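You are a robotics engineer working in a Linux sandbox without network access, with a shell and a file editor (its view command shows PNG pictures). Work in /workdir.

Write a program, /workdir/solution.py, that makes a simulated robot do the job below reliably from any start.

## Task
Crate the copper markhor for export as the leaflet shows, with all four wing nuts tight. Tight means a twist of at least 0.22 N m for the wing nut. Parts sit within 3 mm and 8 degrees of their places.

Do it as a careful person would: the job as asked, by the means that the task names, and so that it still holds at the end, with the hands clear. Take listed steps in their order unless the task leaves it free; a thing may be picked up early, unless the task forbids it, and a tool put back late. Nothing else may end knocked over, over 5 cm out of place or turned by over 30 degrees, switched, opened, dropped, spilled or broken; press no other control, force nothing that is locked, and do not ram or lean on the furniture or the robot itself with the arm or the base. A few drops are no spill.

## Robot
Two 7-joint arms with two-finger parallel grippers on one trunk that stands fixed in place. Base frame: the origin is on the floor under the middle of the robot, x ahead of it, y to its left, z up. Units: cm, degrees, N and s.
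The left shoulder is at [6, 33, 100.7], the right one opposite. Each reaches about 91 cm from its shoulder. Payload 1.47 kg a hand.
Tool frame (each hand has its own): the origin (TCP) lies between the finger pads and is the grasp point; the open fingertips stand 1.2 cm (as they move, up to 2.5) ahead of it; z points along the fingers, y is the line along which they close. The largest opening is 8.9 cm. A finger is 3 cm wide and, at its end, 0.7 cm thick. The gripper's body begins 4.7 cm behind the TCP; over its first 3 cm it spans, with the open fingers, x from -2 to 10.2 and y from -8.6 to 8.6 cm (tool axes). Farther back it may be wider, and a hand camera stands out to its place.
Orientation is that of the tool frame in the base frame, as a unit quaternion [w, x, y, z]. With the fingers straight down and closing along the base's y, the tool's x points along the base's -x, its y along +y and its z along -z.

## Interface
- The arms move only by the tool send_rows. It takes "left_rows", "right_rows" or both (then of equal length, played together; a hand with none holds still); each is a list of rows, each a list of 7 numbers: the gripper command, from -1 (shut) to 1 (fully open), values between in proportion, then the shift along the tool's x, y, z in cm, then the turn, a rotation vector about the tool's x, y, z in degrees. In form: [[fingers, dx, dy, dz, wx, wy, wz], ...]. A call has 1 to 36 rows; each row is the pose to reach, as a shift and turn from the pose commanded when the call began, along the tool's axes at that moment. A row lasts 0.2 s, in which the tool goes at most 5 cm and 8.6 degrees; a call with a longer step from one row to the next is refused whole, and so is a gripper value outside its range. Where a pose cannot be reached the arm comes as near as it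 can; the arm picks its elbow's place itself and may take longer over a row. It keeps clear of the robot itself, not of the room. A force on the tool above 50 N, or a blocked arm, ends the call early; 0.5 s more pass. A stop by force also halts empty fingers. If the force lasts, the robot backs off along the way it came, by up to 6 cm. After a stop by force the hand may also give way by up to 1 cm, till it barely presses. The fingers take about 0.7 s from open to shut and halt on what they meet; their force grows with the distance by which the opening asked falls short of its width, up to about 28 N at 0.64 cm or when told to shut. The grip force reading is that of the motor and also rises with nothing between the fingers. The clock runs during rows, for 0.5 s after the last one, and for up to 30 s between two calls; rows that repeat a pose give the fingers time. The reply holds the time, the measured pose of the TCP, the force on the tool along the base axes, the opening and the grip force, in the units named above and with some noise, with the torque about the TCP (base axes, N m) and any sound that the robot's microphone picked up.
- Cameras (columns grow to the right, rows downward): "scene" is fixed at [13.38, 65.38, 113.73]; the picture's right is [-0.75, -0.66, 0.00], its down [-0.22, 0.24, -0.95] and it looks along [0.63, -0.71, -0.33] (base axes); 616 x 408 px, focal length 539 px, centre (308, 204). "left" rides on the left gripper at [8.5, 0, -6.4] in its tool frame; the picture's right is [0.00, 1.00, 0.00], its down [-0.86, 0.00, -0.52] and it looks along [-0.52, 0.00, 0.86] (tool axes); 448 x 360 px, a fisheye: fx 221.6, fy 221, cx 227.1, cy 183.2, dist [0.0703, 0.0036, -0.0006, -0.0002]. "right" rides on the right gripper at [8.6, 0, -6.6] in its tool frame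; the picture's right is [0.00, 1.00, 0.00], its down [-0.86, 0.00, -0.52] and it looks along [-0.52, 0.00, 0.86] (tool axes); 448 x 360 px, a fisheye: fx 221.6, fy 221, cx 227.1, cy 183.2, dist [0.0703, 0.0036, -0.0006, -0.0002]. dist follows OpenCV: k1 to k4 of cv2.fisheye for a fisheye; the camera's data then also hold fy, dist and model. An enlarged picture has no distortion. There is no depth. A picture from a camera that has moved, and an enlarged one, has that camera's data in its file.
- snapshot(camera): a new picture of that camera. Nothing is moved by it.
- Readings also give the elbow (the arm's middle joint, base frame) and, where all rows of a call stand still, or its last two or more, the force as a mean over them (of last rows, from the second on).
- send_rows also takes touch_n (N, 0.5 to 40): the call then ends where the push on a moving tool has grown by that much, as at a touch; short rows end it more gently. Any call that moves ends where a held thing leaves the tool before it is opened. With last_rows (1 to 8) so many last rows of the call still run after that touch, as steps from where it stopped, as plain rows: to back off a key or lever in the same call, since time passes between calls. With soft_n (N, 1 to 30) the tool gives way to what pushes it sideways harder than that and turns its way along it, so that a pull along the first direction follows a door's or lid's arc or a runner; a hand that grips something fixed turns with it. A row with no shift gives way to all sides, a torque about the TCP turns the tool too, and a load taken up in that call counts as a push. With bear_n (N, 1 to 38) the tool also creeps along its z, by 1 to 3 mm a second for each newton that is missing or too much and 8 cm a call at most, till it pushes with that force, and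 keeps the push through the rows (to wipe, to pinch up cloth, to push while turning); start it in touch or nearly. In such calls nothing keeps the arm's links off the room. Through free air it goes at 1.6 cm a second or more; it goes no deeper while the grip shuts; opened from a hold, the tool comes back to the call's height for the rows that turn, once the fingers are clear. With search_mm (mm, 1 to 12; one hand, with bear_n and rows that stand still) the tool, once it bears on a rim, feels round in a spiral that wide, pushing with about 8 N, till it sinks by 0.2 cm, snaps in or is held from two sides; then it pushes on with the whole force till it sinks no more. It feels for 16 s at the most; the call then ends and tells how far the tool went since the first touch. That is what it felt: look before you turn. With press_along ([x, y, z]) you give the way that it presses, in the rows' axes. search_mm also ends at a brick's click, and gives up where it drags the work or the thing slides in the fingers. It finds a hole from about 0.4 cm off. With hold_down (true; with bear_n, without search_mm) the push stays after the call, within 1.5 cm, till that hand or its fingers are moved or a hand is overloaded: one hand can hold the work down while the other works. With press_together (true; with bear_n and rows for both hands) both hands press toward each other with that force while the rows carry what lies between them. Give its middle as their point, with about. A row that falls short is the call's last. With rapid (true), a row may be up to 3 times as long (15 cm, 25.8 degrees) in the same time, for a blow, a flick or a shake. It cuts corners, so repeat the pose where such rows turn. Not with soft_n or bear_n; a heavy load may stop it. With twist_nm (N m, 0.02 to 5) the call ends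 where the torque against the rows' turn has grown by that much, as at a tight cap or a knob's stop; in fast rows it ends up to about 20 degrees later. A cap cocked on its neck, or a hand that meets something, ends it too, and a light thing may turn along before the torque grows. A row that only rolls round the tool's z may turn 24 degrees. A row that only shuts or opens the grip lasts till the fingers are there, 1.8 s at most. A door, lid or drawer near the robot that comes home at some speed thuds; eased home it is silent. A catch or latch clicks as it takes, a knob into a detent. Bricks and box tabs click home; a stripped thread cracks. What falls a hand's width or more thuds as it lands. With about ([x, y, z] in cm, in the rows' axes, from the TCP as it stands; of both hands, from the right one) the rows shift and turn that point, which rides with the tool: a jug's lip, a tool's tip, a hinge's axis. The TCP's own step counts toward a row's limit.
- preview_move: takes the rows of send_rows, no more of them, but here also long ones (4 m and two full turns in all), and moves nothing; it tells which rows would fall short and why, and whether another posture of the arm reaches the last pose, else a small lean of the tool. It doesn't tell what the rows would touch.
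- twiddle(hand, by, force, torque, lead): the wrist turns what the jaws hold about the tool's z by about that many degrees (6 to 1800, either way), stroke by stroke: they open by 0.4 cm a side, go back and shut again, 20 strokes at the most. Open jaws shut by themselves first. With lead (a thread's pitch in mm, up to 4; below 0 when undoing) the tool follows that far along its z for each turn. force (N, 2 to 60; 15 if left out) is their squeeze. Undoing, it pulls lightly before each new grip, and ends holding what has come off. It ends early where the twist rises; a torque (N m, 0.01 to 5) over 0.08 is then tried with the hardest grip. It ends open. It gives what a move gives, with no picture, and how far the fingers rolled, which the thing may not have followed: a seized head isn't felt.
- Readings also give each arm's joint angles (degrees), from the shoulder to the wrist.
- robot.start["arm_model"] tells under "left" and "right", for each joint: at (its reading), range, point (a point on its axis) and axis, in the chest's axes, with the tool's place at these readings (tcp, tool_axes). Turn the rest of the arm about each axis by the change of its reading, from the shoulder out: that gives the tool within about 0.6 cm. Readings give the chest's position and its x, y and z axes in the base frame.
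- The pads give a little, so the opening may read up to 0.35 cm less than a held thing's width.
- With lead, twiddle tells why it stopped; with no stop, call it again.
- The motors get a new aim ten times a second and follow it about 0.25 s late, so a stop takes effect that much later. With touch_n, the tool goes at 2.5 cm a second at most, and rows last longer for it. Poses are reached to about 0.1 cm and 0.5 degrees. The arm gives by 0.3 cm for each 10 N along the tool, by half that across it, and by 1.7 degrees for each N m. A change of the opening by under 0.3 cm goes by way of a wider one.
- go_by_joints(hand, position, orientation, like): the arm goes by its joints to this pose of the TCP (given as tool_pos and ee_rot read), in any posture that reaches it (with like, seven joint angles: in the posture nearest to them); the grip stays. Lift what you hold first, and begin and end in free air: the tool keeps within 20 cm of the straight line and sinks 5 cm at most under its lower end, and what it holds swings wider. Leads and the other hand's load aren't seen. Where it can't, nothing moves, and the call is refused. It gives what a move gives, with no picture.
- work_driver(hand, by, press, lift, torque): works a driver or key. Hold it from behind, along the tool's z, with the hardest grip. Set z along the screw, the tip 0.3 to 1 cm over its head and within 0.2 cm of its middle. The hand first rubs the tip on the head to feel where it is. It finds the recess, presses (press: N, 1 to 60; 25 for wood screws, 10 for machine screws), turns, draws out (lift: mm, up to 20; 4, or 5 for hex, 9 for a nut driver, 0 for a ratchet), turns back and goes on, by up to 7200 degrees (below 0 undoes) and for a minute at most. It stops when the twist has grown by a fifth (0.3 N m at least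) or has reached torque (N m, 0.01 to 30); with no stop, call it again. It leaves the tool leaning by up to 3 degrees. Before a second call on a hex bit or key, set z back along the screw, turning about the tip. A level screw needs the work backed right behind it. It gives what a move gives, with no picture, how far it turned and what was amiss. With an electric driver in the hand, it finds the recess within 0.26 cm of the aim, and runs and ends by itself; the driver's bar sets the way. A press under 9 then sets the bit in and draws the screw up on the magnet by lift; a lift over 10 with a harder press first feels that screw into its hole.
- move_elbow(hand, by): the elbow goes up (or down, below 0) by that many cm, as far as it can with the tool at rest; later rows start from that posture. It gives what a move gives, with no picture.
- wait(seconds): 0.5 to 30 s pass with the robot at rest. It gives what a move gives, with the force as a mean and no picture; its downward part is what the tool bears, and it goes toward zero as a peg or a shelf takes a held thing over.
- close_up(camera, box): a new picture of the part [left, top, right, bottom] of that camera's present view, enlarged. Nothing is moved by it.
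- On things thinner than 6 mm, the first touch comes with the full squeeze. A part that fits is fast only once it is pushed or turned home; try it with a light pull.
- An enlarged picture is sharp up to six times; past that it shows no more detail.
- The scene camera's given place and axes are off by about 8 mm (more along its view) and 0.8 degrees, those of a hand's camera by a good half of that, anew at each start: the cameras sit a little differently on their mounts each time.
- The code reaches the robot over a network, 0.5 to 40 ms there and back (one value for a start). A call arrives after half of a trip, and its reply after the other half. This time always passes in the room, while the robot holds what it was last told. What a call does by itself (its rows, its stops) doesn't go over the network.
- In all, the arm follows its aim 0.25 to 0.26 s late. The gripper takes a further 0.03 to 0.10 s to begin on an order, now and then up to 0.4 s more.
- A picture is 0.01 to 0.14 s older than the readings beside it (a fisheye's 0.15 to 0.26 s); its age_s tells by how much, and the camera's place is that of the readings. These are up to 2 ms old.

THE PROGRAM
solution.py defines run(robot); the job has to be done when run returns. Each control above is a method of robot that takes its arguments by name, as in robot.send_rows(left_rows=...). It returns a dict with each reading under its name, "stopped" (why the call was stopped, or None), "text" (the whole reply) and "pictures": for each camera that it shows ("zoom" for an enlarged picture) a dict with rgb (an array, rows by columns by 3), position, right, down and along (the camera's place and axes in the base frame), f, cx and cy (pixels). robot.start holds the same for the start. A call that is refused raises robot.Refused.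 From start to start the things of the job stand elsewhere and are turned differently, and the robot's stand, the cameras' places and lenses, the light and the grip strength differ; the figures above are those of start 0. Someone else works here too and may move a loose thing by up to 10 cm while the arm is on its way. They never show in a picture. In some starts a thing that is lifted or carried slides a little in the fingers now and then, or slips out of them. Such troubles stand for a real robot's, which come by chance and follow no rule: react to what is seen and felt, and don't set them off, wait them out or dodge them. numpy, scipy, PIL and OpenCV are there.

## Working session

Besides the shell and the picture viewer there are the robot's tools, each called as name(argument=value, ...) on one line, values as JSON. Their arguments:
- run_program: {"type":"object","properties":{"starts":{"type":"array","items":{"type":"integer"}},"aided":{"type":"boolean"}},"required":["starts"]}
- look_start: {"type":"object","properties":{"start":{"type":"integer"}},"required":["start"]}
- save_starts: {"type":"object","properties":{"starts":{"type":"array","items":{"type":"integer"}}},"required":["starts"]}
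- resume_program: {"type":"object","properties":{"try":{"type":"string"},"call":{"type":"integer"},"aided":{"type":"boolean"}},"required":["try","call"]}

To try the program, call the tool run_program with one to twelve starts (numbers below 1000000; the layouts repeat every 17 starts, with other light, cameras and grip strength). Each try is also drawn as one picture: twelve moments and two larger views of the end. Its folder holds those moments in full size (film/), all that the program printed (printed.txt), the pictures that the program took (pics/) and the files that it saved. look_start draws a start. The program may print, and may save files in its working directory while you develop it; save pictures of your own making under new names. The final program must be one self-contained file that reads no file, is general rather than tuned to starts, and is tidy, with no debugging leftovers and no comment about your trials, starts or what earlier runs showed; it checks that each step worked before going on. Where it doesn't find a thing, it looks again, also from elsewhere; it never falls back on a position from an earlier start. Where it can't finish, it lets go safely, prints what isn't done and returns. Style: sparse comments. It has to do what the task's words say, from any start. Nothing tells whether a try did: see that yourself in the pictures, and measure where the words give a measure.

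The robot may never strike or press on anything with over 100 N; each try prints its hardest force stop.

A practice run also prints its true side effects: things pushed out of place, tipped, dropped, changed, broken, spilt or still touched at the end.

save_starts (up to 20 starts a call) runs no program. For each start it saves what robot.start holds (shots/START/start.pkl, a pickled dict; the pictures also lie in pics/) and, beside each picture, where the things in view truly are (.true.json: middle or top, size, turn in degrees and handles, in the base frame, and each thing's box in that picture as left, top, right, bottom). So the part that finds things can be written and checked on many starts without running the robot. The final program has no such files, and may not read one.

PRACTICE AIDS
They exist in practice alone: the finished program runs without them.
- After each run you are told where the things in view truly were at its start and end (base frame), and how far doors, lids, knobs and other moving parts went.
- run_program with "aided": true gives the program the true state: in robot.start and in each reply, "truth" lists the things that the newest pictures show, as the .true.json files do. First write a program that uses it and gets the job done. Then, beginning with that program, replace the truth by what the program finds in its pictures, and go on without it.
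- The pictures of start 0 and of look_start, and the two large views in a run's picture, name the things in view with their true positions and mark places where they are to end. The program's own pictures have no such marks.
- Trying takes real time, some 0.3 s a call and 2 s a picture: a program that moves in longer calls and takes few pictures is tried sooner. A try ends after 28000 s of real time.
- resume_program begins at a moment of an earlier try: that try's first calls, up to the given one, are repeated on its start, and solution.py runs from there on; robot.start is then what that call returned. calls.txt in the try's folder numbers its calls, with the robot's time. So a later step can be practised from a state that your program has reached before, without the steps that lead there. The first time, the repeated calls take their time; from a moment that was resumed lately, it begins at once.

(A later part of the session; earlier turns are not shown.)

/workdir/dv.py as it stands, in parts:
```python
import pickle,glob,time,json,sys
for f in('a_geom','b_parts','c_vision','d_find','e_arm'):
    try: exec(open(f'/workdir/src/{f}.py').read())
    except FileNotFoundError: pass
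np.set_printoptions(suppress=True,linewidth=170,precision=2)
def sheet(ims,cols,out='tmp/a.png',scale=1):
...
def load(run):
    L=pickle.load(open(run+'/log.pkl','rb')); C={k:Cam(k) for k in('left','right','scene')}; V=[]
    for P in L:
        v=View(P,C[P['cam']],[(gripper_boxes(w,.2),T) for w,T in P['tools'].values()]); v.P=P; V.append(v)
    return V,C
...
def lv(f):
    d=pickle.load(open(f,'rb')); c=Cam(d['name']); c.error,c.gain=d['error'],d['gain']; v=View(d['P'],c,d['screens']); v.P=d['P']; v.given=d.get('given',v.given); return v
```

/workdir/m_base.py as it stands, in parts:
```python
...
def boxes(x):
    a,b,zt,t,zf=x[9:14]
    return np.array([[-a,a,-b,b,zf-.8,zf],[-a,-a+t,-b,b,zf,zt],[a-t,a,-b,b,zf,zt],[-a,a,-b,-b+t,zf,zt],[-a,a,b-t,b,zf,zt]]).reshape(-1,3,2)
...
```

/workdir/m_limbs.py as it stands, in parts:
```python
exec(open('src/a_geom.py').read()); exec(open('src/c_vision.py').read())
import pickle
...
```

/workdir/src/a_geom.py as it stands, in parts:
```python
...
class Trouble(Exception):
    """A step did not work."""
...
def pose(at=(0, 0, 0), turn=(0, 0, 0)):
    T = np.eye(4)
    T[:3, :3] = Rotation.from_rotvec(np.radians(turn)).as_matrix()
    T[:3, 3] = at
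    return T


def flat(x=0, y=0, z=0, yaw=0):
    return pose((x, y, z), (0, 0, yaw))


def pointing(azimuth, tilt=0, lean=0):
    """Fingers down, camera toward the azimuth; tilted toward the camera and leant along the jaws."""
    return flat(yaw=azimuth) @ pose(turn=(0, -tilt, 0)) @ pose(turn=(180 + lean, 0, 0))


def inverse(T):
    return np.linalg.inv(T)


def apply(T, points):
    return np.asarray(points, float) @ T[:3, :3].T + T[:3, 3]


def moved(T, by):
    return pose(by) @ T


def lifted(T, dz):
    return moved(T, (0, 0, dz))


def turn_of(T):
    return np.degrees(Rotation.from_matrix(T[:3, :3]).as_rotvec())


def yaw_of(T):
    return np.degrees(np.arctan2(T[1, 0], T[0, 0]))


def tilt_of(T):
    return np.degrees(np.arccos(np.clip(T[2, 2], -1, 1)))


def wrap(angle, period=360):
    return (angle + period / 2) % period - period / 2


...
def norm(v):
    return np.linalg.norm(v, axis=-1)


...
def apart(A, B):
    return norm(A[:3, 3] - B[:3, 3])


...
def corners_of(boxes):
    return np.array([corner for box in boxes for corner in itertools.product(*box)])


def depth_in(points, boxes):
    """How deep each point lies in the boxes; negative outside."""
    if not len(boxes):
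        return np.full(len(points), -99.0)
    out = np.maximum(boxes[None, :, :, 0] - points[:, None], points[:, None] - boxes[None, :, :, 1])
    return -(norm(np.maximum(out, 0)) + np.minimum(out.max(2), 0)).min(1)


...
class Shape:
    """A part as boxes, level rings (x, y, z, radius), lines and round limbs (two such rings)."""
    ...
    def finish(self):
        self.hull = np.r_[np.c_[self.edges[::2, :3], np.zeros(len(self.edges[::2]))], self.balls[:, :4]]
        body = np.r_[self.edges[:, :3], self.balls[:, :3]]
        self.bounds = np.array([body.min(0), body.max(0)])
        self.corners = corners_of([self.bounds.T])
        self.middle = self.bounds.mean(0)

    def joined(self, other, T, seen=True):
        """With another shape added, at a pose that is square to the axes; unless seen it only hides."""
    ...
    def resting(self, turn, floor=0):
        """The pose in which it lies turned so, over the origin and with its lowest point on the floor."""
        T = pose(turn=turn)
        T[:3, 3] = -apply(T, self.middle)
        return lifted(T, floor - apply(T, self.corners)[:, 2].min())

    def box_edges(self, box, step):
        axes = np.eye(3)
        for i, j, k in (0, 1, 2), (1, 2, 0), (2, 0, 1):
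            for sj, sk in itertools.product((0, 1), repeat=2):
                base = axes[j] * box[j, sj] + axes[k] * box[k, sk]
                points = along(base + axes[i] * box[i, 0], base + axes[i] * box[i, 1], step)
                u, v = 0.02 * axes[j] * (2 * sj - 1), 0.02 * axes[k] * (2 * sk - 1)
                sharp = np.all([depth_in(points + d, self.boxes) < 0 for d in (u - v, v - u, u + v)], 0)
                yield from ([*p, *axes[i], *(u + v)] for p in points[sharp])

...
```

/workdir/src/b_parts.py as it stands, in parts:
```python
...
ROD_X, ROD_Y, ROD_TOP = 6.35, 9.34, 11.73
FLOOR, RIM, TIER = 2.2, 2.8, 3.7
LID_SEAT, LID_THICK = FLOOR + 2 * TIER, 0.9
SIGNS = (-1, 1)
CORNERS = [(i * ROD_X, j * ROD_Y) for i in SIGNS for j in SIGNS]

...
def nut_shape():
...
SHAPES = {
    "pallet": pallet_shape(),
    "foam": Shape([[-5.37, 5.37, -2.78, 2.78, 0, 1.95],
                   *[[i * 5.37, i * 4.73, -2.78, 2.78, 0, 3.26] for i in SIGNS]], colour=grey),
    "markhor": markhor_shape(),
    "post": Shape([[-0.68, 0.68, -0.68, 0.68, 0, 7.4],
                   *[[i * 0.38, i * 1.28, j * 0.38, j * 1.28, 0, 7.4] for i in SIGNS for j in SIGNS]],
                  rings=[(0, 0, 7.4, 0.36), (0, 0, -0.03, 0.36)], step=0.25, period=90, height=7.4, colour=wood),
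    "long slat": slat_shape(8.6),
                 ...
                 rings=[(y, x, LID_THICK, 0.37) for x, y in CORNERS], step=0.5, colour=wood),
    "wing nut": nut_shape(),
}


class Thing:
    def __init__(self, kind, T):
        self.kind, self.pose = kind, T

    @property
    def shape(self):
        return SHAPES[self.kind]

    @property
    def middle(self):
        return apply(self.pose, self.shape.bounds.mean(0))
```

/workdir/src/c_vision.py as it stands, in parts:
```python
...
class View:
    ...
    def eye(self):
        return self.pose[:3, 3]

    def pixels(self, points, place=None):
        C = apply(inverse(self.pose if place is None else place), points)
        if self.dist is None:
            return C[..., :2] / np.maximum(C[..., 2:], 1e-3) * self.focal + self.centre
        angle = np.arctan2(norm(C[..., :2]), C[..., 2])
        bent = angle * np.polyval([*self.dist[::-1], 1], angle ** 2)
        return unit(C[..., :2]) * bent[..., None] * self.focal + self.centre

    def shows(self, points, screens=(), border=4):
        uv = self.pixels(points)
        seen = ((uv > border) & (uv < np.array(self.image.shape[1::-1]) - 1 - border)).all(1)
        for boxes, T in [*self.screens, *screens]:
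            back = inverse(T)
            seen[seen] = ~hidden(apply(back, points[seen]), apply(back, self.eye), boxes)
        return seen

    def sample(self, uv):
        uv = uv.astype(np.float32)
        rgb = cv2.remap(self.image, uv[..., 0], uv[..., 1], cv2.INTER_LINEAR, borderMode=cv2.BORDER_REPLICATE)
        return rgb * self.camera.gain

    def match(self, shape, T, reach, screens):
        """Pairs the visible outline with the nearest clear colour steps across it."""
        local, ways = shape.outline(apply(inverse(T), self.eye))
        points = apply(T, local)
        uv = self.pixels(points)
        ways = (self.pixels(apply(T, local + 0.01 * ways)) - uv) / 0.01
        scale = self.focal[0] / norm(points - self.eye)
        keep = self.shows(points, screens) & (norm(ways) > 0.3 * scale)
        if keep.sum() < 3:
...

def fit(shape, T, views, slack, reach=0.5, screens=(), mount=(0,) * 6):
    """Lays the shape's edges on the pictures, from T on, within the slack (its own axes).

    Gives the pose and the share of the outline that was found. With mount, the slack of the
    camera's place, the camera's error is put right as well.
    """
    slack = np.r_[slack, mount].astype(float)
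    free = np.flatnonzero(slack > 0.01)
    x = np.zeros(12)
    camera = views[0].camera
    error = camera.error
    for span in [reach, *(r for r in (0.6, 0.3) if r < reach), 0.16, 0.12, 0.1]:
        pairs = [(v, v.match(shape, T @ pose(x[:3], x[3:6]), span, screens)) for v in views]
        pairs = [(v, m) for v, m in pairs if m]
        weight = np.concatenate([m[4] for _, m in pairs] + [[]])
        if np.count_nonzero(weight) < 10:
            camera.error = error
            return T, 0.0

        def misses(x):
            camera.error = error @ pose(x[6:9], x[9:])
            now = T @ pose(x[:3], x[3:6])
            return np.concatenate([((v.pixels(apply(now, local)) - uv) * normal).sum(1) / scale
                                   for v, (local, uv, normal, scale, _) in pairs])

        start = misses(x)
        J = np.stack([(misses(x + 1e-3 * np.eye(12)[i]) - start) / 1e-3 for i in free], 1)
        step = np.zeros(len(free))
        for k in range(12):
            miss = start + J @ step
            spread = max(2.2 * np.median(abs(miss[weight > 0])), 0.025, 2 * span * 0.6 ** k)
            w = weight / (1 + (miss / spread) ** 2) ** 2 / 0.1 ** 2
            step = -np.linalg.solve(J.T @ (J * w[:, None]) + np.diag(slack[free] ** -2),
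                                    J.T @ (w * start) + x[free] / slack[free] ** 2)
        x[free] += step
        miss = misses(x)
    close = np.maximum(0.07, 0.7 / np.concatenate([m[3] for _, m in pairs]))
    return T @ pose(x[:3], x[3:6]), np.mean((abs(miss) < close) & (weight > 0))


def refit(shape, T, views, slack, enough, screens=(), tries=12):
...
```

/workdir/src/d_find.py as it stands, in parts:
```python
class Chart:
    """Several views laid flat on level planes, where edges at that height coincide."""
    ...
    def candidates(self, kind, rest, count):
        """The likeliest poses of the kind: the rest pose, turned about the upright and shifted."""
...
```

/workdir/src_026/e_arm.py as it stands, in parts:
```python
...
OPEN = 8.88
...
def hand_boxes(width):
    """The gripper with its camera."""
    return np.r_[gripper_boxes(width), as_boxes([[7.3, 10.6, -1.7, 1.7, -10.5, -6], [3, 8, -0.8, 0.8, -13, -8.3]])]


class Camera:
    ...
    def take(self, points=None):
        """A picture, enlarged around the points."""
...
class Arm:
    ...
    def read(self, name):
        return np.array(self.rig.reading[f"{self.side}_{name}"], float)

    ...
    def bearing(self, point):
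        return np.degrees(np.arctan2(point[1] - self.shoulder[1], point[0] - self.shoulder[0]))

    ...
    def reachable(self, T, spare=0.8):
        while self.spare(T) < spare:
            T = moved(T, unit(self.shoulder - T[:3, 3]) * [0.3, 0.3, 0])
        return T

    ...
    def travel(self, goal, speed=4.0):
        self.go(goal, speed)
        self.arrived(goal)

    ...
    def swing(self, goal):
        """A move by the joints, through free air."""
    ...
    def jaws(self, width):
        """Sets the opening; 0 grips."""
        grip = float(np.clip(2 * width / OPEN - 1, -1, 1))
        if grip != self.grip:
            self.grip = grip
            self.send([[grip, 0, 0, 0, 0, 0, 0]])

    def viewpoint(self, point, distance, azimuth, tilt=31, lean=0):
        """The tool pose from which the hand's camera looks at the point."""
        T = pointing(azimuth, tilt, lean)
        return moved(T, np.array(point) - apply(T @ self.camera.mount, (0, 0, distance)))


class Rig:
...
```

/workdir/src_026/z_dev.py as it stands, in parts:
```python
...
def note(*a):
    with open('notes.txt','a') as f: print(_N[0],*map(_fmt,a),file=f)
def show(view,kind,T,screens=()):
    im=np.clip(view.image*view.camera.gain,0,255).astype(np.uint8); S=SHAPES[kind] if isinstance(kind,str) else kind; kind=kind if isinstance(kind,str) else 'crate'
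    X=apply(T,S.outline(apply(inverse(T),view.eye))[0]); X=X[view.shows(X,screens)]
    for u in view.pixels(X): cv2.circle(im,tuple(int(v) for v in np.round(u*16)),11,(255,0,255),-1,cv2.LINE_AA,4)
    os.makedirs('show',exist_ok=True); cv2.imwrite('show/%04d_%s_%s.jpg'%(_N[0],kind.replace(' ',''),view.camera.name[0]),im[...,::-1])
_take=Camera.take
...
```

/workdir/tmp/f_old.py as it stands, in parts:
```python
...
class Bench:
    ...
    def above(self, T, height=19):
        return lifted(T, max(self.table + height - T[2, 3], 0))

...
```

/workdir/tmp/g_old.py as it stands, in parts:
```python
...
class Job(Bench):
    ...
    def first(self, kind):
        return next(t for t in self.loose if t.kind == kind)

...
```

View /workdir/tmp/a.png

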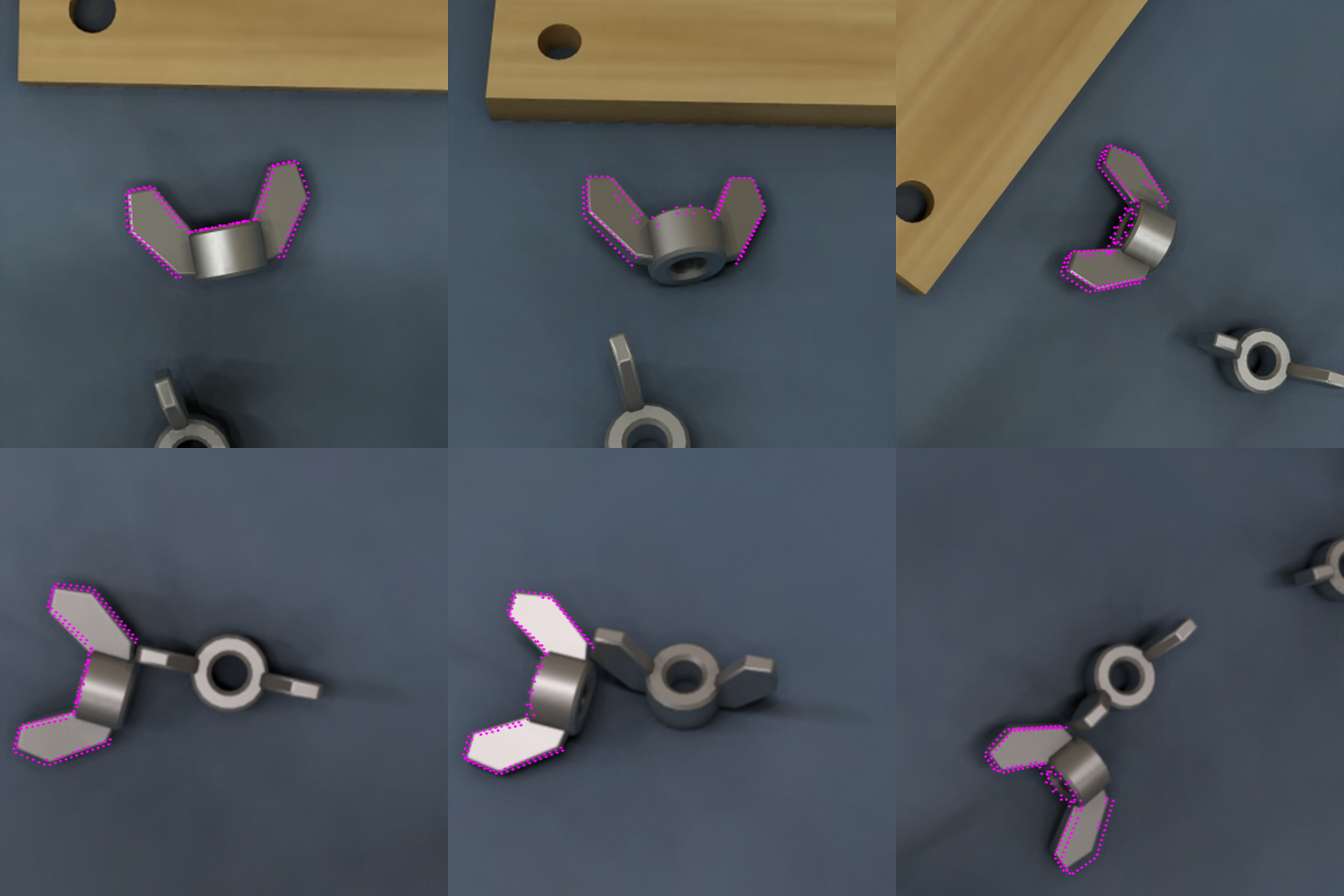

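```bash
cd /workdir; python3 - <<'EOF'
s=open('src/a_geom.py').read()
s=s.replace("body = np.r_[self.edges[:, :3], self.balls[:, :3]]","body = np.r_[self.edges[:, :3], self.balls[:, :3], corners_of(self.boxes).reshape(-1, 3)]")
s=s.replace('''    def box_edges(''','''    def gap(self, points, axes=3):
        """How far the points are from the shape; with two axes, as seen from above."""
        to_balls = norm(points[:, None, :axes] - self.balls[:, :axes]) - self.balls[:, 3]
        return np.minimum(-depth_in(points[:, :axes], self.boxes[:, :axes]), to_balls.min(1, initial=99))

    def misfit(self, T, goal):
        """How far the pose is from the goal: sideways, in height at the worst corner, and in angle."""
        off = min((inverse(goal) @ T @ turn for turn in self.turns), key=lambda D: norm(turn_of(D)))
        shifts = apply(goal @ off, self.corners) - apply(goal, self.corners)
        return np.array([norm(shifts.mean(0)[:2]), abs(shifts[:, 2]).max(), norm(turn_of(off))])

    def box_edges(''')
open('src/a_geom.py','w').write(s)

s=open('src/b_parts.py').read()
s=s[:s.index('class Thing')]+'''ROD = Shape(rings=[(0, 0, ROD_TOP, 0.19), (0, 0, LID_TOP, 0.37)], step=0.1,
            limbs=[((0, 0, LID_TOP, 0.29), (0, 0, ROD_TOP - 0.3, 0.29))])


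class Thing:
    def __init__(self, kind, T, strayed=False):
        self.kind, self.pose, self.strayed = kind, T, strayed
        self.shape = SHAPES[kind]

    @property
    def middle(self):
        return apply(self.pose, self.shape.middle)

    @property
    def upright(self):
        return min(tilt_of(self.pose @ turn) for turn in self.shape.turns) < 15

    def gap(self, points, axes=3):
        return self.shape.gap(apply(inverse(self.pose), points), axes)


'''
s=s.replace("LID_SEAT, LID_THICK = FLOOR + 2 * TIER, 0.9\n","LID_SEAT, LID_THICK = FLOOR + 2 * TIER, 0.9\nLID_TOP = LID_SEAT + LID_THICK\n")
s=s.replace("colour=grey),\n}\n\n\n","colour=grey),\n}\n").replace("nut_shape(),\n}\n\n\n","nut_shape(),\n}\n")
open('src/b_parts.py','w').write(s)

s=open('src/c_vision.py').read()
a=s.index('def fit(')
s=s[:a]+'''def fit(shape, T, views, slack, reach=0.5, screens=(), mount=(0,) * 6):
    """Lays the shape's edges on the pictures, from T on, within the slack (its own axes).

    Gives the pose and, for each picture that shows enough, the share of the outline that was found.
    With mount, the slack of the camera's place, the camera's error is put right as well.
    """
    slack = np.r_[slack, mount].astype(float)
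    free = np.flatnonzero(slack > 0.01)
    x = np.zeros(12)
    camera = views[0].camera
    error = camera.error
    for span in [reach, *(r for r in (0.6, 0.3) if r < reach), 0.16, 0.12, 0.1]:
        pairs = [(v, v.match(shape, T @ pose(x[:3], x[3:6]), span, screens)) for v in views]
        pairs = [(v, m) for v, m in pairs if m]
        weight = np.concatenate([m[4] for _, m in pairs] + [[]])
        if np.count_nonzero(weight) < 10:
            camera.error = error
            return T, np.zeros(1)

        def misses(x):
            camera.error = error @ pose(x[6:9], x[9:])
            now = T @ pose(x[:3], x[3:6])
            return np.concatenate([((v.pixels(apply(now, local)) - uv) * normal).sum(1) / scale
                                   for v, (local, uv, normal, scale, _) in pairs])

        start = misses(x)
        J = np.stack([(misses(x + 1e-3 * np.eye(12)[i]) - start) / 1e-3 for i in free], 1)
        step = np.zeros(len(free))
        for k in range(12):
            miss = start + J @ step
            spread = max(2.2 * np.median(abs(miss[weight > 0])), 0.025, 2 * span * 0.6 ** k)
            w = weight / (1 + (miss / spread) ** 2) ** 2 / 0.1 ** 2
            step = -np.linalg.solve(J.T @ (J * w[:, None]) + np.diag(slack[free] ** -2),
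                                    J.T @ (w * start) + x[free] / slack[free] ** 2)
        x[free] += step
        miss = misses(x)
    close = np.maximum(0.07, 0.7 / np.concatenate([m[3] for _, m in pairs]))
    counts = [len(m[0]) for _, m in pairs]
    hits = np.split((abs(miss) < close) & (weight > 0), np.cumsum(counts)[:-1])
    return T @ pose(x[:3], x[3:6]), np.array([h.mean() for h in hits if len(h) > max(counts) / 5])


def refit(shape, T, views, slack, enough, screens=(), others=()):
    """Fits from T, and while too little is found from other poses; gives the best, and its least share."""
    dice = np.random.default_rng(0)
    jolts = (dice.normal(0, slack) * min(k / 2, 2) for k in range(10))
    best, shares = fit(shape, T, views, slack, 0.6, screens)
    for start in [*others, *(T @ pose(jolt[:3], jolt[3:]) for jolt in jolts)]:
        if shares.min() > enough:
            break
        start, _ = fit(shape, start, views, 2 * np.array(slack), 1.3, screens)
        found, found_shares = fit(shape, start, views, slack, 0.4, screens)
        if found_shares.prod() ** (1 / len(found_shares)) > shares.prod() ** (1 / len(shares)) + 0.03:
            best, shares = found, found_shares
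    note("   shares", shares)  #D
    return best, shares.min()


'''
s=s.replace('''    def match(self''','''    def purity(self, shape, T, screens):
        """How much of the shape's inside has its colour."""
        points = apply(T, shape.inner)
        points = points[self.shows(points, screens)]
        return shape.colour(self.sample(self.pixels(points)[None])).mean() if len(points) else 0.5

    def match(self''')
open('src/c_vision.py','w').write(s)
EOF
cat > src/f_bench.py <<'EOF'
# ---------------------------------------------------------------- finding things

MARKHOR_REST = pose((0, 0, 2.0)) @ inverse(pose(turn=(5.66, 3.03, 0)))
COUNTS = {"lid": 1, "foam": 1, "markhor": 1, "post": 4, "long slat": 4, "short slat": 4, "wing nut": 4}
LEAST_SCORE = {"pallet": 0.25, "lid": 0.3, "foam": 0.3, "markhor": 0.5, "post": 0.3, "long slat": 0.48,
               "short slat": 0.5, "wing nut": 0.12}
CELL = {"wing nut": 0.1, "lid": 0.3, "markhor": 0.25}
STANDPOINTS = (-0.45, 0.2), (0.35, 0.2), (0, -0.45), (0, 0.7), (-0.7, -0.5), (0.6, -0.5)
FREE = 0.6, 0.6, 0.6, 8, 8, 8


def level_slack(T):
    """The freedom of a thing that rests on something, in its own axes."""
    R = abs(T[:3, :3].T)
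    return np.r_[R @ (0.6, 0.6, 0.05), R @ (0, 0, 5)]


def standing(kind):
    return MARKHOR_REST if kind == "markhor" else np.eye(4)


def ways_to_lie(kind):
    """Poses in which a part may end after a fall: on the table, on other things or leaning on them."""
    floors = {"foam": (0, FLOOR), "markhor": (0, FLOOR, 3.6), "post": (0, FLOOR), "lid": (0, 1.2, LID_TOP),
              "wing nut": (0, LID_TOP)}.get(kind, (0, FLOOR, FLOOR + TIER))
    fallen = {"post": [((0, 90, 0), floor) for floor in (0, 2.4, 4)] + [((0, 60, 0), 0)],
              "wing nut": [((90, 0, 0), floor) for floor in floors]}.get(kind, [])
    if "slat" in kind:
        fallen = [((90, 0, 0), floor) for floor in (0, 0.9, 2.4, 3.7, 6.5)] + [((45, 0, 0), 0), ((89, 10, -10), 0)]
    return [lifted(standing(kind), floor) for floor in floors] + [SHAPES[kind].resting(*way) for way in fallen]


class Bench:
    """What stands where, and the looking that finds it out."""

    def __init__(self, robot):
        self.rig = Rig(robot)
        self.left, self.right = self.rig.arms["left"], self.rig.arms["right"]
        self.table = self.crate = self.bias = None
        self.loose, self.built = [], []

    def other(self, arm):
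        return self.right if arm is self.left else self.left

    def nearer_arm(self, point):
        return min(self.left, self.right, key=lambda arm: norm(arm.shoulder[:2] - point[:2]))

    def things(self, but=None):
        fitted = [Thing(kind, self.crate @ place) for kind, place in self.built]
        return [t for t in (Thing("pallet", self.crate), *fitted, *self.loose) if t is not but]

    def missing(self, kind):
        return COUNTS[kind] - sum(t.kind == kind for t in self.things())

    def screens(self, near, but=None):
        return [(t.shape.boxes, t.pose) for t in self.things(but) if apart(t.pose, near) < 22]

    def aloft(self, arm, T):
        """The pose, raised so that the hand is clear of everything on the table."""
        lowest = apply(T, corners_of(hand_boxes(OPEN)))[:, 2].min()
        return arm.reachable(lifted(T, max(self.table + 17 - lowest, 0)))

    def rise(self, arm):
        high = self.aloft(arm, arm.pose)
        if high[2, 3] > arm.pose[2, 3] + 1:
            arm.travel(high)

    def park(self, arm):
        """Out of the way, with the hand's camera on the middle of the table."""
        rest = moved(pointing(125 * arm.sign, -35), arm.shoulder + [32, 0, 0])
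        if apart(arm.pose, rest) > 2:
            if self.table:
                self.rise(arm)
            arm.swing(rest)
            arm.jaws(OPEN)

    def fly(self, arm, goal, opening=OPEN):
        """Takes the empty hand to the pose, by way of free air."""
        self.rise(arm)
        high = self.aloft(arm, goal)
        arm.swing(high)
        arm.jaws(opening)
        if apart(high, goal) > 0.1:
            arm.travel(goal)

    def look(self, arm, point, distance, azimuth=0, tilt=31, lean=0):
        self.park(self.other(arm))
        self.fly(arm, self.aloft(arm, arm.viewpoint(point, distance, azimuth, tilt, lean)) if self.built else
                 arm.reachable(arm.viewpoint(point, distance, azimuth, tilt, lean)))
        self.rig.rest()

    def find_pallet(self):
        """Finds the pallet and the table's height."""
        self.park(self.left)
        arm, views = self.right, []
        for x, y in (66, -12), (54, 2), (74, -28), (70, 10):
            arm.swing(moved(pointing(0, 31), (x, y, arm.shoulder[2])))
            self.rig.rest()
            views.append(arm.camera.take())
            if len(views) < 2:
                continue
            chart = Chart(views, (72, -4), (26, 30), 0.3)
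            found = [chart.candidates("pallet", flat(z=z), 1)[0] for z in arm.shoulder[2] - np.arange(21, 33, 1.5)]
            score, T = max(found, key=lambda one: one[0])
            note("pallet", score, T)  #D
            if score > LEAST_SCORE["pallet"]:
                self.table, self.crate = T[2, 3], flat(*T[:3, 3], wrap(yaw_of(T), 180))
                return
        raise Trouble("the pallet was not found")

    def calibrate(self, arm):
        """Learns from the pallet how the hand's camera sits, and its colours; gives the pallet's pose."""
        pallet, views = SHAPES["pallet"], []
        for azimuth, tilt, lean in (0, 31, 0), (0, 52, 0), (-50, 35, 0), (50, 20, -22), (-20, 45, 15), (25, 40, 0):
            self.look(arm, apply(self.crate, (0, 0, 3)), 28, arm.sign * azimuth, tilt, arm.sign * lean)
            views.append(arm.camera.take(apply(self.crate, 0.8 * pallet.corners)))
            if len(views) < 4:
                continue
            arm.camera.error, T = np.eye(4), self.crate
            for reach in 1.3, 0.4:
                T, shares = fit(pallet, T, views, (1, 1, 1, 0, 0, 2), reach, mount=(0.6, 0.6, 1, 0.6, 0.6, 0.6))
            note("calibrate", arm.side, T, shares, arm.camera.error)  #D
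            if shares.mean() > 0.75:
                deck = apply(T, np.dstack([*np.mgrid[-4:5, -6:7], np.full((9, 13), FLOOR)]))
                colour = np.median(views[0].sample(views[0].pixels(deck)).reshape(-1, 3), 0)
                arm.camera.gain = arm.camera.gain * np.float32([185, 158, 98]) / colour
                return T
        raise Trouble(f"the {arm.side} camera could not be set up on the pallet")

    def overlaps(self, thing, axes=3):
        """Whether the thing would lie in a known one or, with two axes, over it."""
        inner = apply(thing.pose, thing.shape.inner)
        gaps = np.min([other.gap(inner, axes) for other in self.things(thing)], 0)
        return np.mean(gaps < (0.2 if axes == 3 else 0.5)) > 0.3

    def overview(self, arm, middle, half, standpoints):
        views = []
        for dx, dy in standpoints:
            self.look(arm, (middle[0] + dx * half[0], middle[1] + arm.sign * dy * half[1], self.table), 36)
            views.append(arm.camera.take())
        return views

    def survey(self, arm, kinds, middle, half):
        """Adds the parts of these kinds that stand in the area."""
        views = []
        for standpoints in STANDPOINTS[:3], STANDPOINTS[3:]:
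            if any(self.missing(kind) for kind in kinds):
                views += self.overview(arm, middle, half, standpoints)
            for kind in filter(self.missing, kinds):
                chart = Chart(views, middle, half, CELL.get(kind, 0.15))
                for score, T in chart.candidates(kind, lifted(standing(kind), self.table), 18):
                    thing = Thing(kind, T)
                    if score > LEAST_SCORE[kind] and self.missing(kind) and not self.overlaps(thing, 2):
                        thing.pose, shares = fit(thing.shape, T, views, level_slack(T), 0.4)
                        note("found", kind, score, shares.mean(), thing.pose)  #D
                        if shares.mean() > 0.36:
                            self.loose.append(thing)

    def guesses(self, views, kind, middle, half):
        """Unknown parts of the kind that the views may show, however they lie, with their worth; the best first."""
        chart, found = Chart(views, middle[:2], half, CELL.get(kind, 0.15)), []
        for rest in ways_to_lie(kind):
            things = (Thing(kind, T, True) for score, T in chart.candidates(kind, lifted(rest, self.table), 14)
                      if score > LEAST_SCORE[kind] / 2)
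            for thing in itertools.islice(itertools.filterfalse(self.overlaps, things), 3):
                screens = self.screens(thing.pose)
                thing.pose, shares = fit(thing.shape, thing.pose, views, FREE, 0.7, screens)
                lowest = apply(thing.pose, thing.shape.hull[:, :3])[:, 2].min()
                if lowest > self.table - 0.6 and len(shares) > 1 and not self.overlaps(thing):
                    purity = np.mean([view.purity(thing.shape, thing.pose, screens) for view in views])
                    found.append((shares.mean() * min(purity + 0.3, 1), thing))
        return sorted(found, key=lambda guess: -guess[0])

    def examine(self, arm, guess):
        """Looks closely where a part seems to be, and adds what is there."""
        middle, views = guess.middle, []
        around = middle + (norm(np.ptp(guess.shape.bounds, axis=0)) / 2 + 1.5) * np.r_[np.eye(3), -np.eye(3)]
        for azimuth, tilt, lean in (0, 31, 0), (0, 58, 0), (35, 35, 22):
            self.look(arm, middle, 27, arm.bearing(middle) + arm.sign * azimuth, tilt, arm.sign * lean)
            views.append(arm.camera.take(around))
        for worth, thing in self.guesses(views, guess.kind, middle, np.ptp(around, axis=0)[:2] / 2 + 2)[:1]:
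            note("examine", thing.kind, worth, thing.middle, tilt_of(thing.pose))  #D
            [show(view, thing.kind, thing.pose, tag=str(k)) for k, view in enumerate(views[:2])]  #D
            if worth > 0.5:
                self.loose.append(thing)

    def hunt(self, point):
        """Looks round the point for what has moved or is missing."""
        arm, half = self.nearer_arm(point), (20, 20)
        views = self.overview(arm, point, half, STANDPOINTS[:3])
        for thing in [t for t in self.loose if norm(t.middle[:2] - point[:2]) < 18]:
            T, shares = fit(thing.shape, thing.pose, views, level_slack(thing.pose), 0.4, self.screens(thing.pose, thing))
            if shares.max() < 0.5:
                note("gone", thing.kind, shares, thing.middle)  #D
                self.loose.remove(thing)
        for kind in filter(self.missing, COUNTS):
            seen = []
            for worth, guess in self.guesses(views, kind, point, half):
                fresh = all(norm(guess.middle - middle) > 2 for middle in seen) and not self.overlaps(guess)
                if worth > 0.3 and fresh and len(seen) < 3 and self.missing(kind):
                    note("guess", kind, worth, guess.middle, tilt_of(guess.pose))  #D
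                    seen.append(guess.middle)
                    self.examine(arm, guess)

    def check(self, arm, thing, slack):
        """Measures a loose part from where the hand is, and so sees that it is still there."""
        self.rig.rest()
        view = arm.camera.take(apply(thing.pose, thing.shape.corners))
        T, (share,) = fit(thing.shape, thing.pose, [view], slack, 0.6, self.screens(thing.pose, thing))
        note("check", thing.kind, share, inverse(thing.pose) @ T)  #D
        show(view, thing.kind, T)  #D
        if share < 0.55:
            raise Trouble(f"the {thing.kind} is not where it was")
        thing.pose = T

    def fit_crate(self, arm, slack, before=None, others=()):
        shape = SHAPES["pallet"]
        for kind, place in self.built:
            if kind not in ("markhor", "wing nut"):
                shape = shape.joined(SHAPES[kind], place, seen=kind in ("post", "lid"))
        view = arm.camera.take(apply(self.crate, shape.corners))
        screens = [(before.shape.boxes, before.pose)] if before else []
        T, share = refit(shape, self.crate, [view], slack, 0.55, screens, others)
        note("crate", arm.side, share, T)  #D
        show(view, shape, T, screens)  #D
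        if share < 0.42:
            raise Trouble("the crate is not where it was")
        return T

    def level(self, T):
        """The crate's pose as it stands on the table."""
        return flat(*T[:2, 3], np.clip(T[2, 3], self.table - 0.12, self.table + 0.12), yaw_of(T))

    def look_at_crate(self, arm):
        """Measures the crate from above, where it may also have moved or sit on something."""
        middle = apply(self.crate, (0, 0, 4))
        self.look(arm, middle, 28, tilt=38)
        try:
            T = self.fit_crate(arm, (0.5, 0.5, 0.3, 1, 1, 2))
        except Trouble:
            chart = Chart(self.overview(arm, middle, (20, 20), STANDPOINTS[:3]), middle[:2], (22, 22), 0.3)
            closed = any(kind == "lid" for kind, _ in self.built)
            kind, place = ("lid", flat(0, 0, LID_SEAT, 90)) if closed else ("pallet", np.eye(4))
            T = chart.candidates(kind, lifted(place, self.table), 1)[0][1] @ inverse(place)
            yaw = yaw_of(self.crate)
            self.crate = flat(*T[:3, 3], yaw + wrap(yaw_of(T) - yaw, 180))
            self.look(arm, apply(self.crate, (0, 0, 4)), 28, tilt=38)
            T = self.fit_crate(arm, (0.5, 0.5, 0.3, 1, 1, 2))
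        self.crate = T
        if SHAPES["pallet"].misfit(T, self.level(T))[1] < 0.35:
            self.crate = self.level(T)
            self.measure_crate(arm)

    def measure_crate(self, arm, before=None):
        self.crate = self.level(self.fit_crate(arm, (0.5, 0.5, 0.1, 0, 0, 2), before))

    def watch(self, arm, thing=None):
        """Measures the crate from both hands, and so how their cameras differ; the lid hides it from close by."""
        seen = self.fit_crate(self.other(arm), (0.5,) * 6, thing)
        if thing and thing.kind in ("lid", "wing nut"):
            self.crate = self.level(self.bias @ seen)
        else:
            self.measure_crate(arm, thing)
            self.bias = self.crate @ inverse(seen)

    def both_views(self, arm, thing):
        """Pictures of a part at the crate from the hand at work and from the parked one."""
        self.rig.rest()
        self.watch(arm, thing)
        views = [hand.camera.take(apply(thing.pose, thing.shape.corners)) for hand in (arm, self.other(arm))]
        views[1].given = self.bias @ views[1].given
        return views


EOF
python3 - <<'EOF'
s=open('/workdir/src/z_dev.py').read()
s=s.replace("def show(view,kind,T,screens=()):","def show(view,kind,T,screens=(),tag=''):").replace("view.camera.name[0]),im","view.camera.name[0]+tag),im")
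open('/workdir/src/z_dev.py','w').write(s)
s=open('/workdir/dv.py').read()
s=s.replace("'e_arm'):","'e_arm','f_bench'):").replace("np.set_printoptions","def note(*a): pass\ndef show(*a,**k): pass\nnp.set_printoptions")
open('/workdir/dv.py','w').write(s)
EOF
cat > t_heap.py <<'EOF'
exec(open('dv.py').read())
s=sys.argv[1]; d=f'runs/027_start{s}'; L=pickle.load(open(d+'/log.pkl','rb')); St=pickle.load(open(sorted(glob.glob(d+'/state_*.pkl'))[-1],'rb'))['job']
B=Bench.__new__(Bench); B.table,B.crate,B.built=St['table'],St['crate'],[]; B.loose=[Thing(*t) for t in St['loose']]
truth={str(l[1]['centre']):l[1] for l in L if l[0]=='truth'}.values()
V=[lv(f'{d}/views/{l[2]:04d}.pkl') for l in L if l[0]=='wide' and l[1]=='left'][:3]
for kind in 'long slat','short slat','post':
    if kind=='post' and not B.missing(kind): continue
    t=time.time(); G=B.guesses(V,kind,np.array([72,21.]),(26,18)); out=[]
    for w,th in G:
        if w>.3 and not B.overlaps(th):
            e=min((norm(th.middle-t_['centre']) for t_ in truth if kind in t_['name']))
            if all(norm(th.middle-o[2])>1 for o in out): out.append((round(w,2),round(e,1),th.middle,round(tilt_of(th.pose))))
            if w>.55: B.loose.append(th)
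    print(s,kind,'%.0fs'%(time.time()-t),[(float(o[0]),float(o[1]),o[3]) for o in out])
V=[lv(f'{d}/views/{l[2]:04d}.pkl') for l in L if l[0]=='wide' and l[1]=='right'][:3]
t=time.time(); G=B.guesses(V,'wing nut',np.array([65,-29.]),(20,20)); print(s,'nut %.0fs'%(time.time()-t),[(round(float(w),2),*np.round(th.middle).astype(int).tolist(),round(tilt_of(th.pose))) for w,th in G[:8]])
EOF
for s in 0 3; do python3 t_heap.py $s & done; wait; for s in 4 5; do python3 t_heap.py $s & done; wait
```

```text
3 long slat 60s [(0.89, 0.2, 92), (0.79, 0.3, 89), (0.75, 0.1, 91), (0.73, 0.3, 86), (0.38, 3.9, 13), (0.37, 3.6, 9), (0.34, 7.0, 107), (0.33, 13.3, 2), (0.31, 6.9, 5), (0.31, 8.3, 15), (0.3, 3.4, 6)]
3 short slat 42s [(0.8, 0.3, 90), (0.74, 0.2, 1), (0.69, 0.4, 87), (0.62, 0.3, 36), (0.54, 5.2, 89), (0.44, 7.6, 10), (0.4, 5.3, 33), (0.4, 5.1, 13), (0.38, 8.9, 9), (0.36, 6.7, 94), (0.34, 7.8, 79), (0.31, 10.2, 101)]
3 post 25s [(0.77, 0.3, 1), (0.69, 0.2, 91), (0.59, 0.2, 95), (0.42, 3.4, 82), (0.41, 4.3, 90)]
3 nut 25s [(0.67, 56, -23, 75, 102), (0.6, 65, -28, 74, 16), (0.52, 61, -21, 74, 1), (0.51, 56, -23, 75, 7), (0.4, 57, -7, 83, 12), (0.38, 51, -17, 85, 75), (0.3, 59, -10, 86, 9), (0.21, 46, -27, 84, 81)]
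0 long slat 61s [(0.83, 0.3, 3), (0.78, 0.3, 92), (0.76, 0.3, 3), (0.73, 0.4, 0), (0.53, 1.9, 3), (0.45, 7.0, 6), (0.44, 6.2, 8), (0.44, 4.1, 8), (0.42, 11.2, 91), (0.37, 1.9, 35), (0.35, 16.2, 89), (0.32, 5.3, 94), (0.31, 18.7, 4)]
0 short slat 42s [(0.76, 0.6, 7), (0.74, 0.3, 89), (0.62, 0.9, 90), (0.6, 10.9, 8), (0.59, 2.4, 9), (0.58, 13.0, 5), (0.51, 11.9, 38), (0.51, 11.4, 109), (0.47, 12.0, 91), (0.45, 12.2, 14), (0.43, 3.2, 88), (0.42, 10.4, 4), (0.36, 7.7, 46), (0.32, 12.8, 78)]
0 post 25s [(0.82, 0.3, 0), (0.77, 0.3, 89), (0.53, 0.6, 99), (0.35, 3.6, 4)]
0 nut 25s [(0.59, 60, -24, 75, 93), (0.56, 59, -23, 75, 110), (0.55, 58, -23, 74, 107), (0.52, 57, -22, 74, 3), (0.41, 61, -22, 87, 9), (0.36, 51, -17, 86, 86), (0.23, 47, -29, 85, 13), (0.23, 46, -28, 84, 88)]
5 long slat 64s [(0.73, 0.2, 81), (0.72, 0.4, 101), (0.66, 8.7, 6), (0.66, 0.2, 88), (0.49, 4.2, 8), (0.44, 3.4, 7), (0.37, 7.5, 10), (0.36, 7.1, 5), (0.32, 7.4, 99), (0.31, 10.6, 7)]
5 short slat 42s [(0.8, 0.3, 92), (0.74, 0.3, 91), (0.69, 2.7, 93), (0.44, 11.5, 1), (0.43, 13.4, 5), (0.43, 2.2, 86), (0.43, 13.0, 95), (0.43, 8.7, 5), (0.4, 11.8, 4), (0.38, 6.5, 5), (0.34, 13.3, 18)]
5 nut 25s [(0.75, 65, -26, 74, 85), (0.56, 53, -15, 75, 2), (0.53, 66, -25, 75, 95), (0.49, 61, -31, 74, 6), (0.46, 61, -26, 74, 13), (0.44, 54, -21, 86, 99), (0.42, 56, -17, 86, 78), (0.42, 54, -18, 86, 12)]
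4 long slat 64s [(0.85, 0.2, 94), (0.81, 0.1, 80), (0.7, 0.3, 91), (0.62, 1.9, 9), (0.61, 0.2, 93), (0.59, 9.9, 89), (0.58, 5.0, 7), (0.57, 9.6, 4), (0.52, 11.8, 2), (0.46, 5.1, 90), (0.45, 4.9, 13), (0.41, 8.5, 5), (0.38, 6.9, 65)]
4 short slat 40s [(0.83, 14.8, 90), (0.82, 0.2, 92), (0.8, 0.3, 1), (0.52, 12.5, 12), (0.42, 12.2, 91), (0.42, 11.5, 95), (0.42, 15.0, 96), (0.4, 8.3, 84), (0.39, 23.0, 6), (0.32, 5.8, 7), (0.3, 1.3, 109)]
4 post 23s [(0.77, 0.3, 120), (0.65, 0.1, 93), (0.35, 3.5, 4)]
4 nut 23s [(0.76, 57, -22, 74, 91), (0.65, 58, -25, 75, 80), (0.64, 56, -23, 74, 100), (0.53, 55, -31, 74, 3), (0.41, 58, -22, 75, 20), (0.35, 56, -32, 84, 10), (0.33, 55, -16, 85, 89), (0.29, 57, -27, 85, 8)]
```

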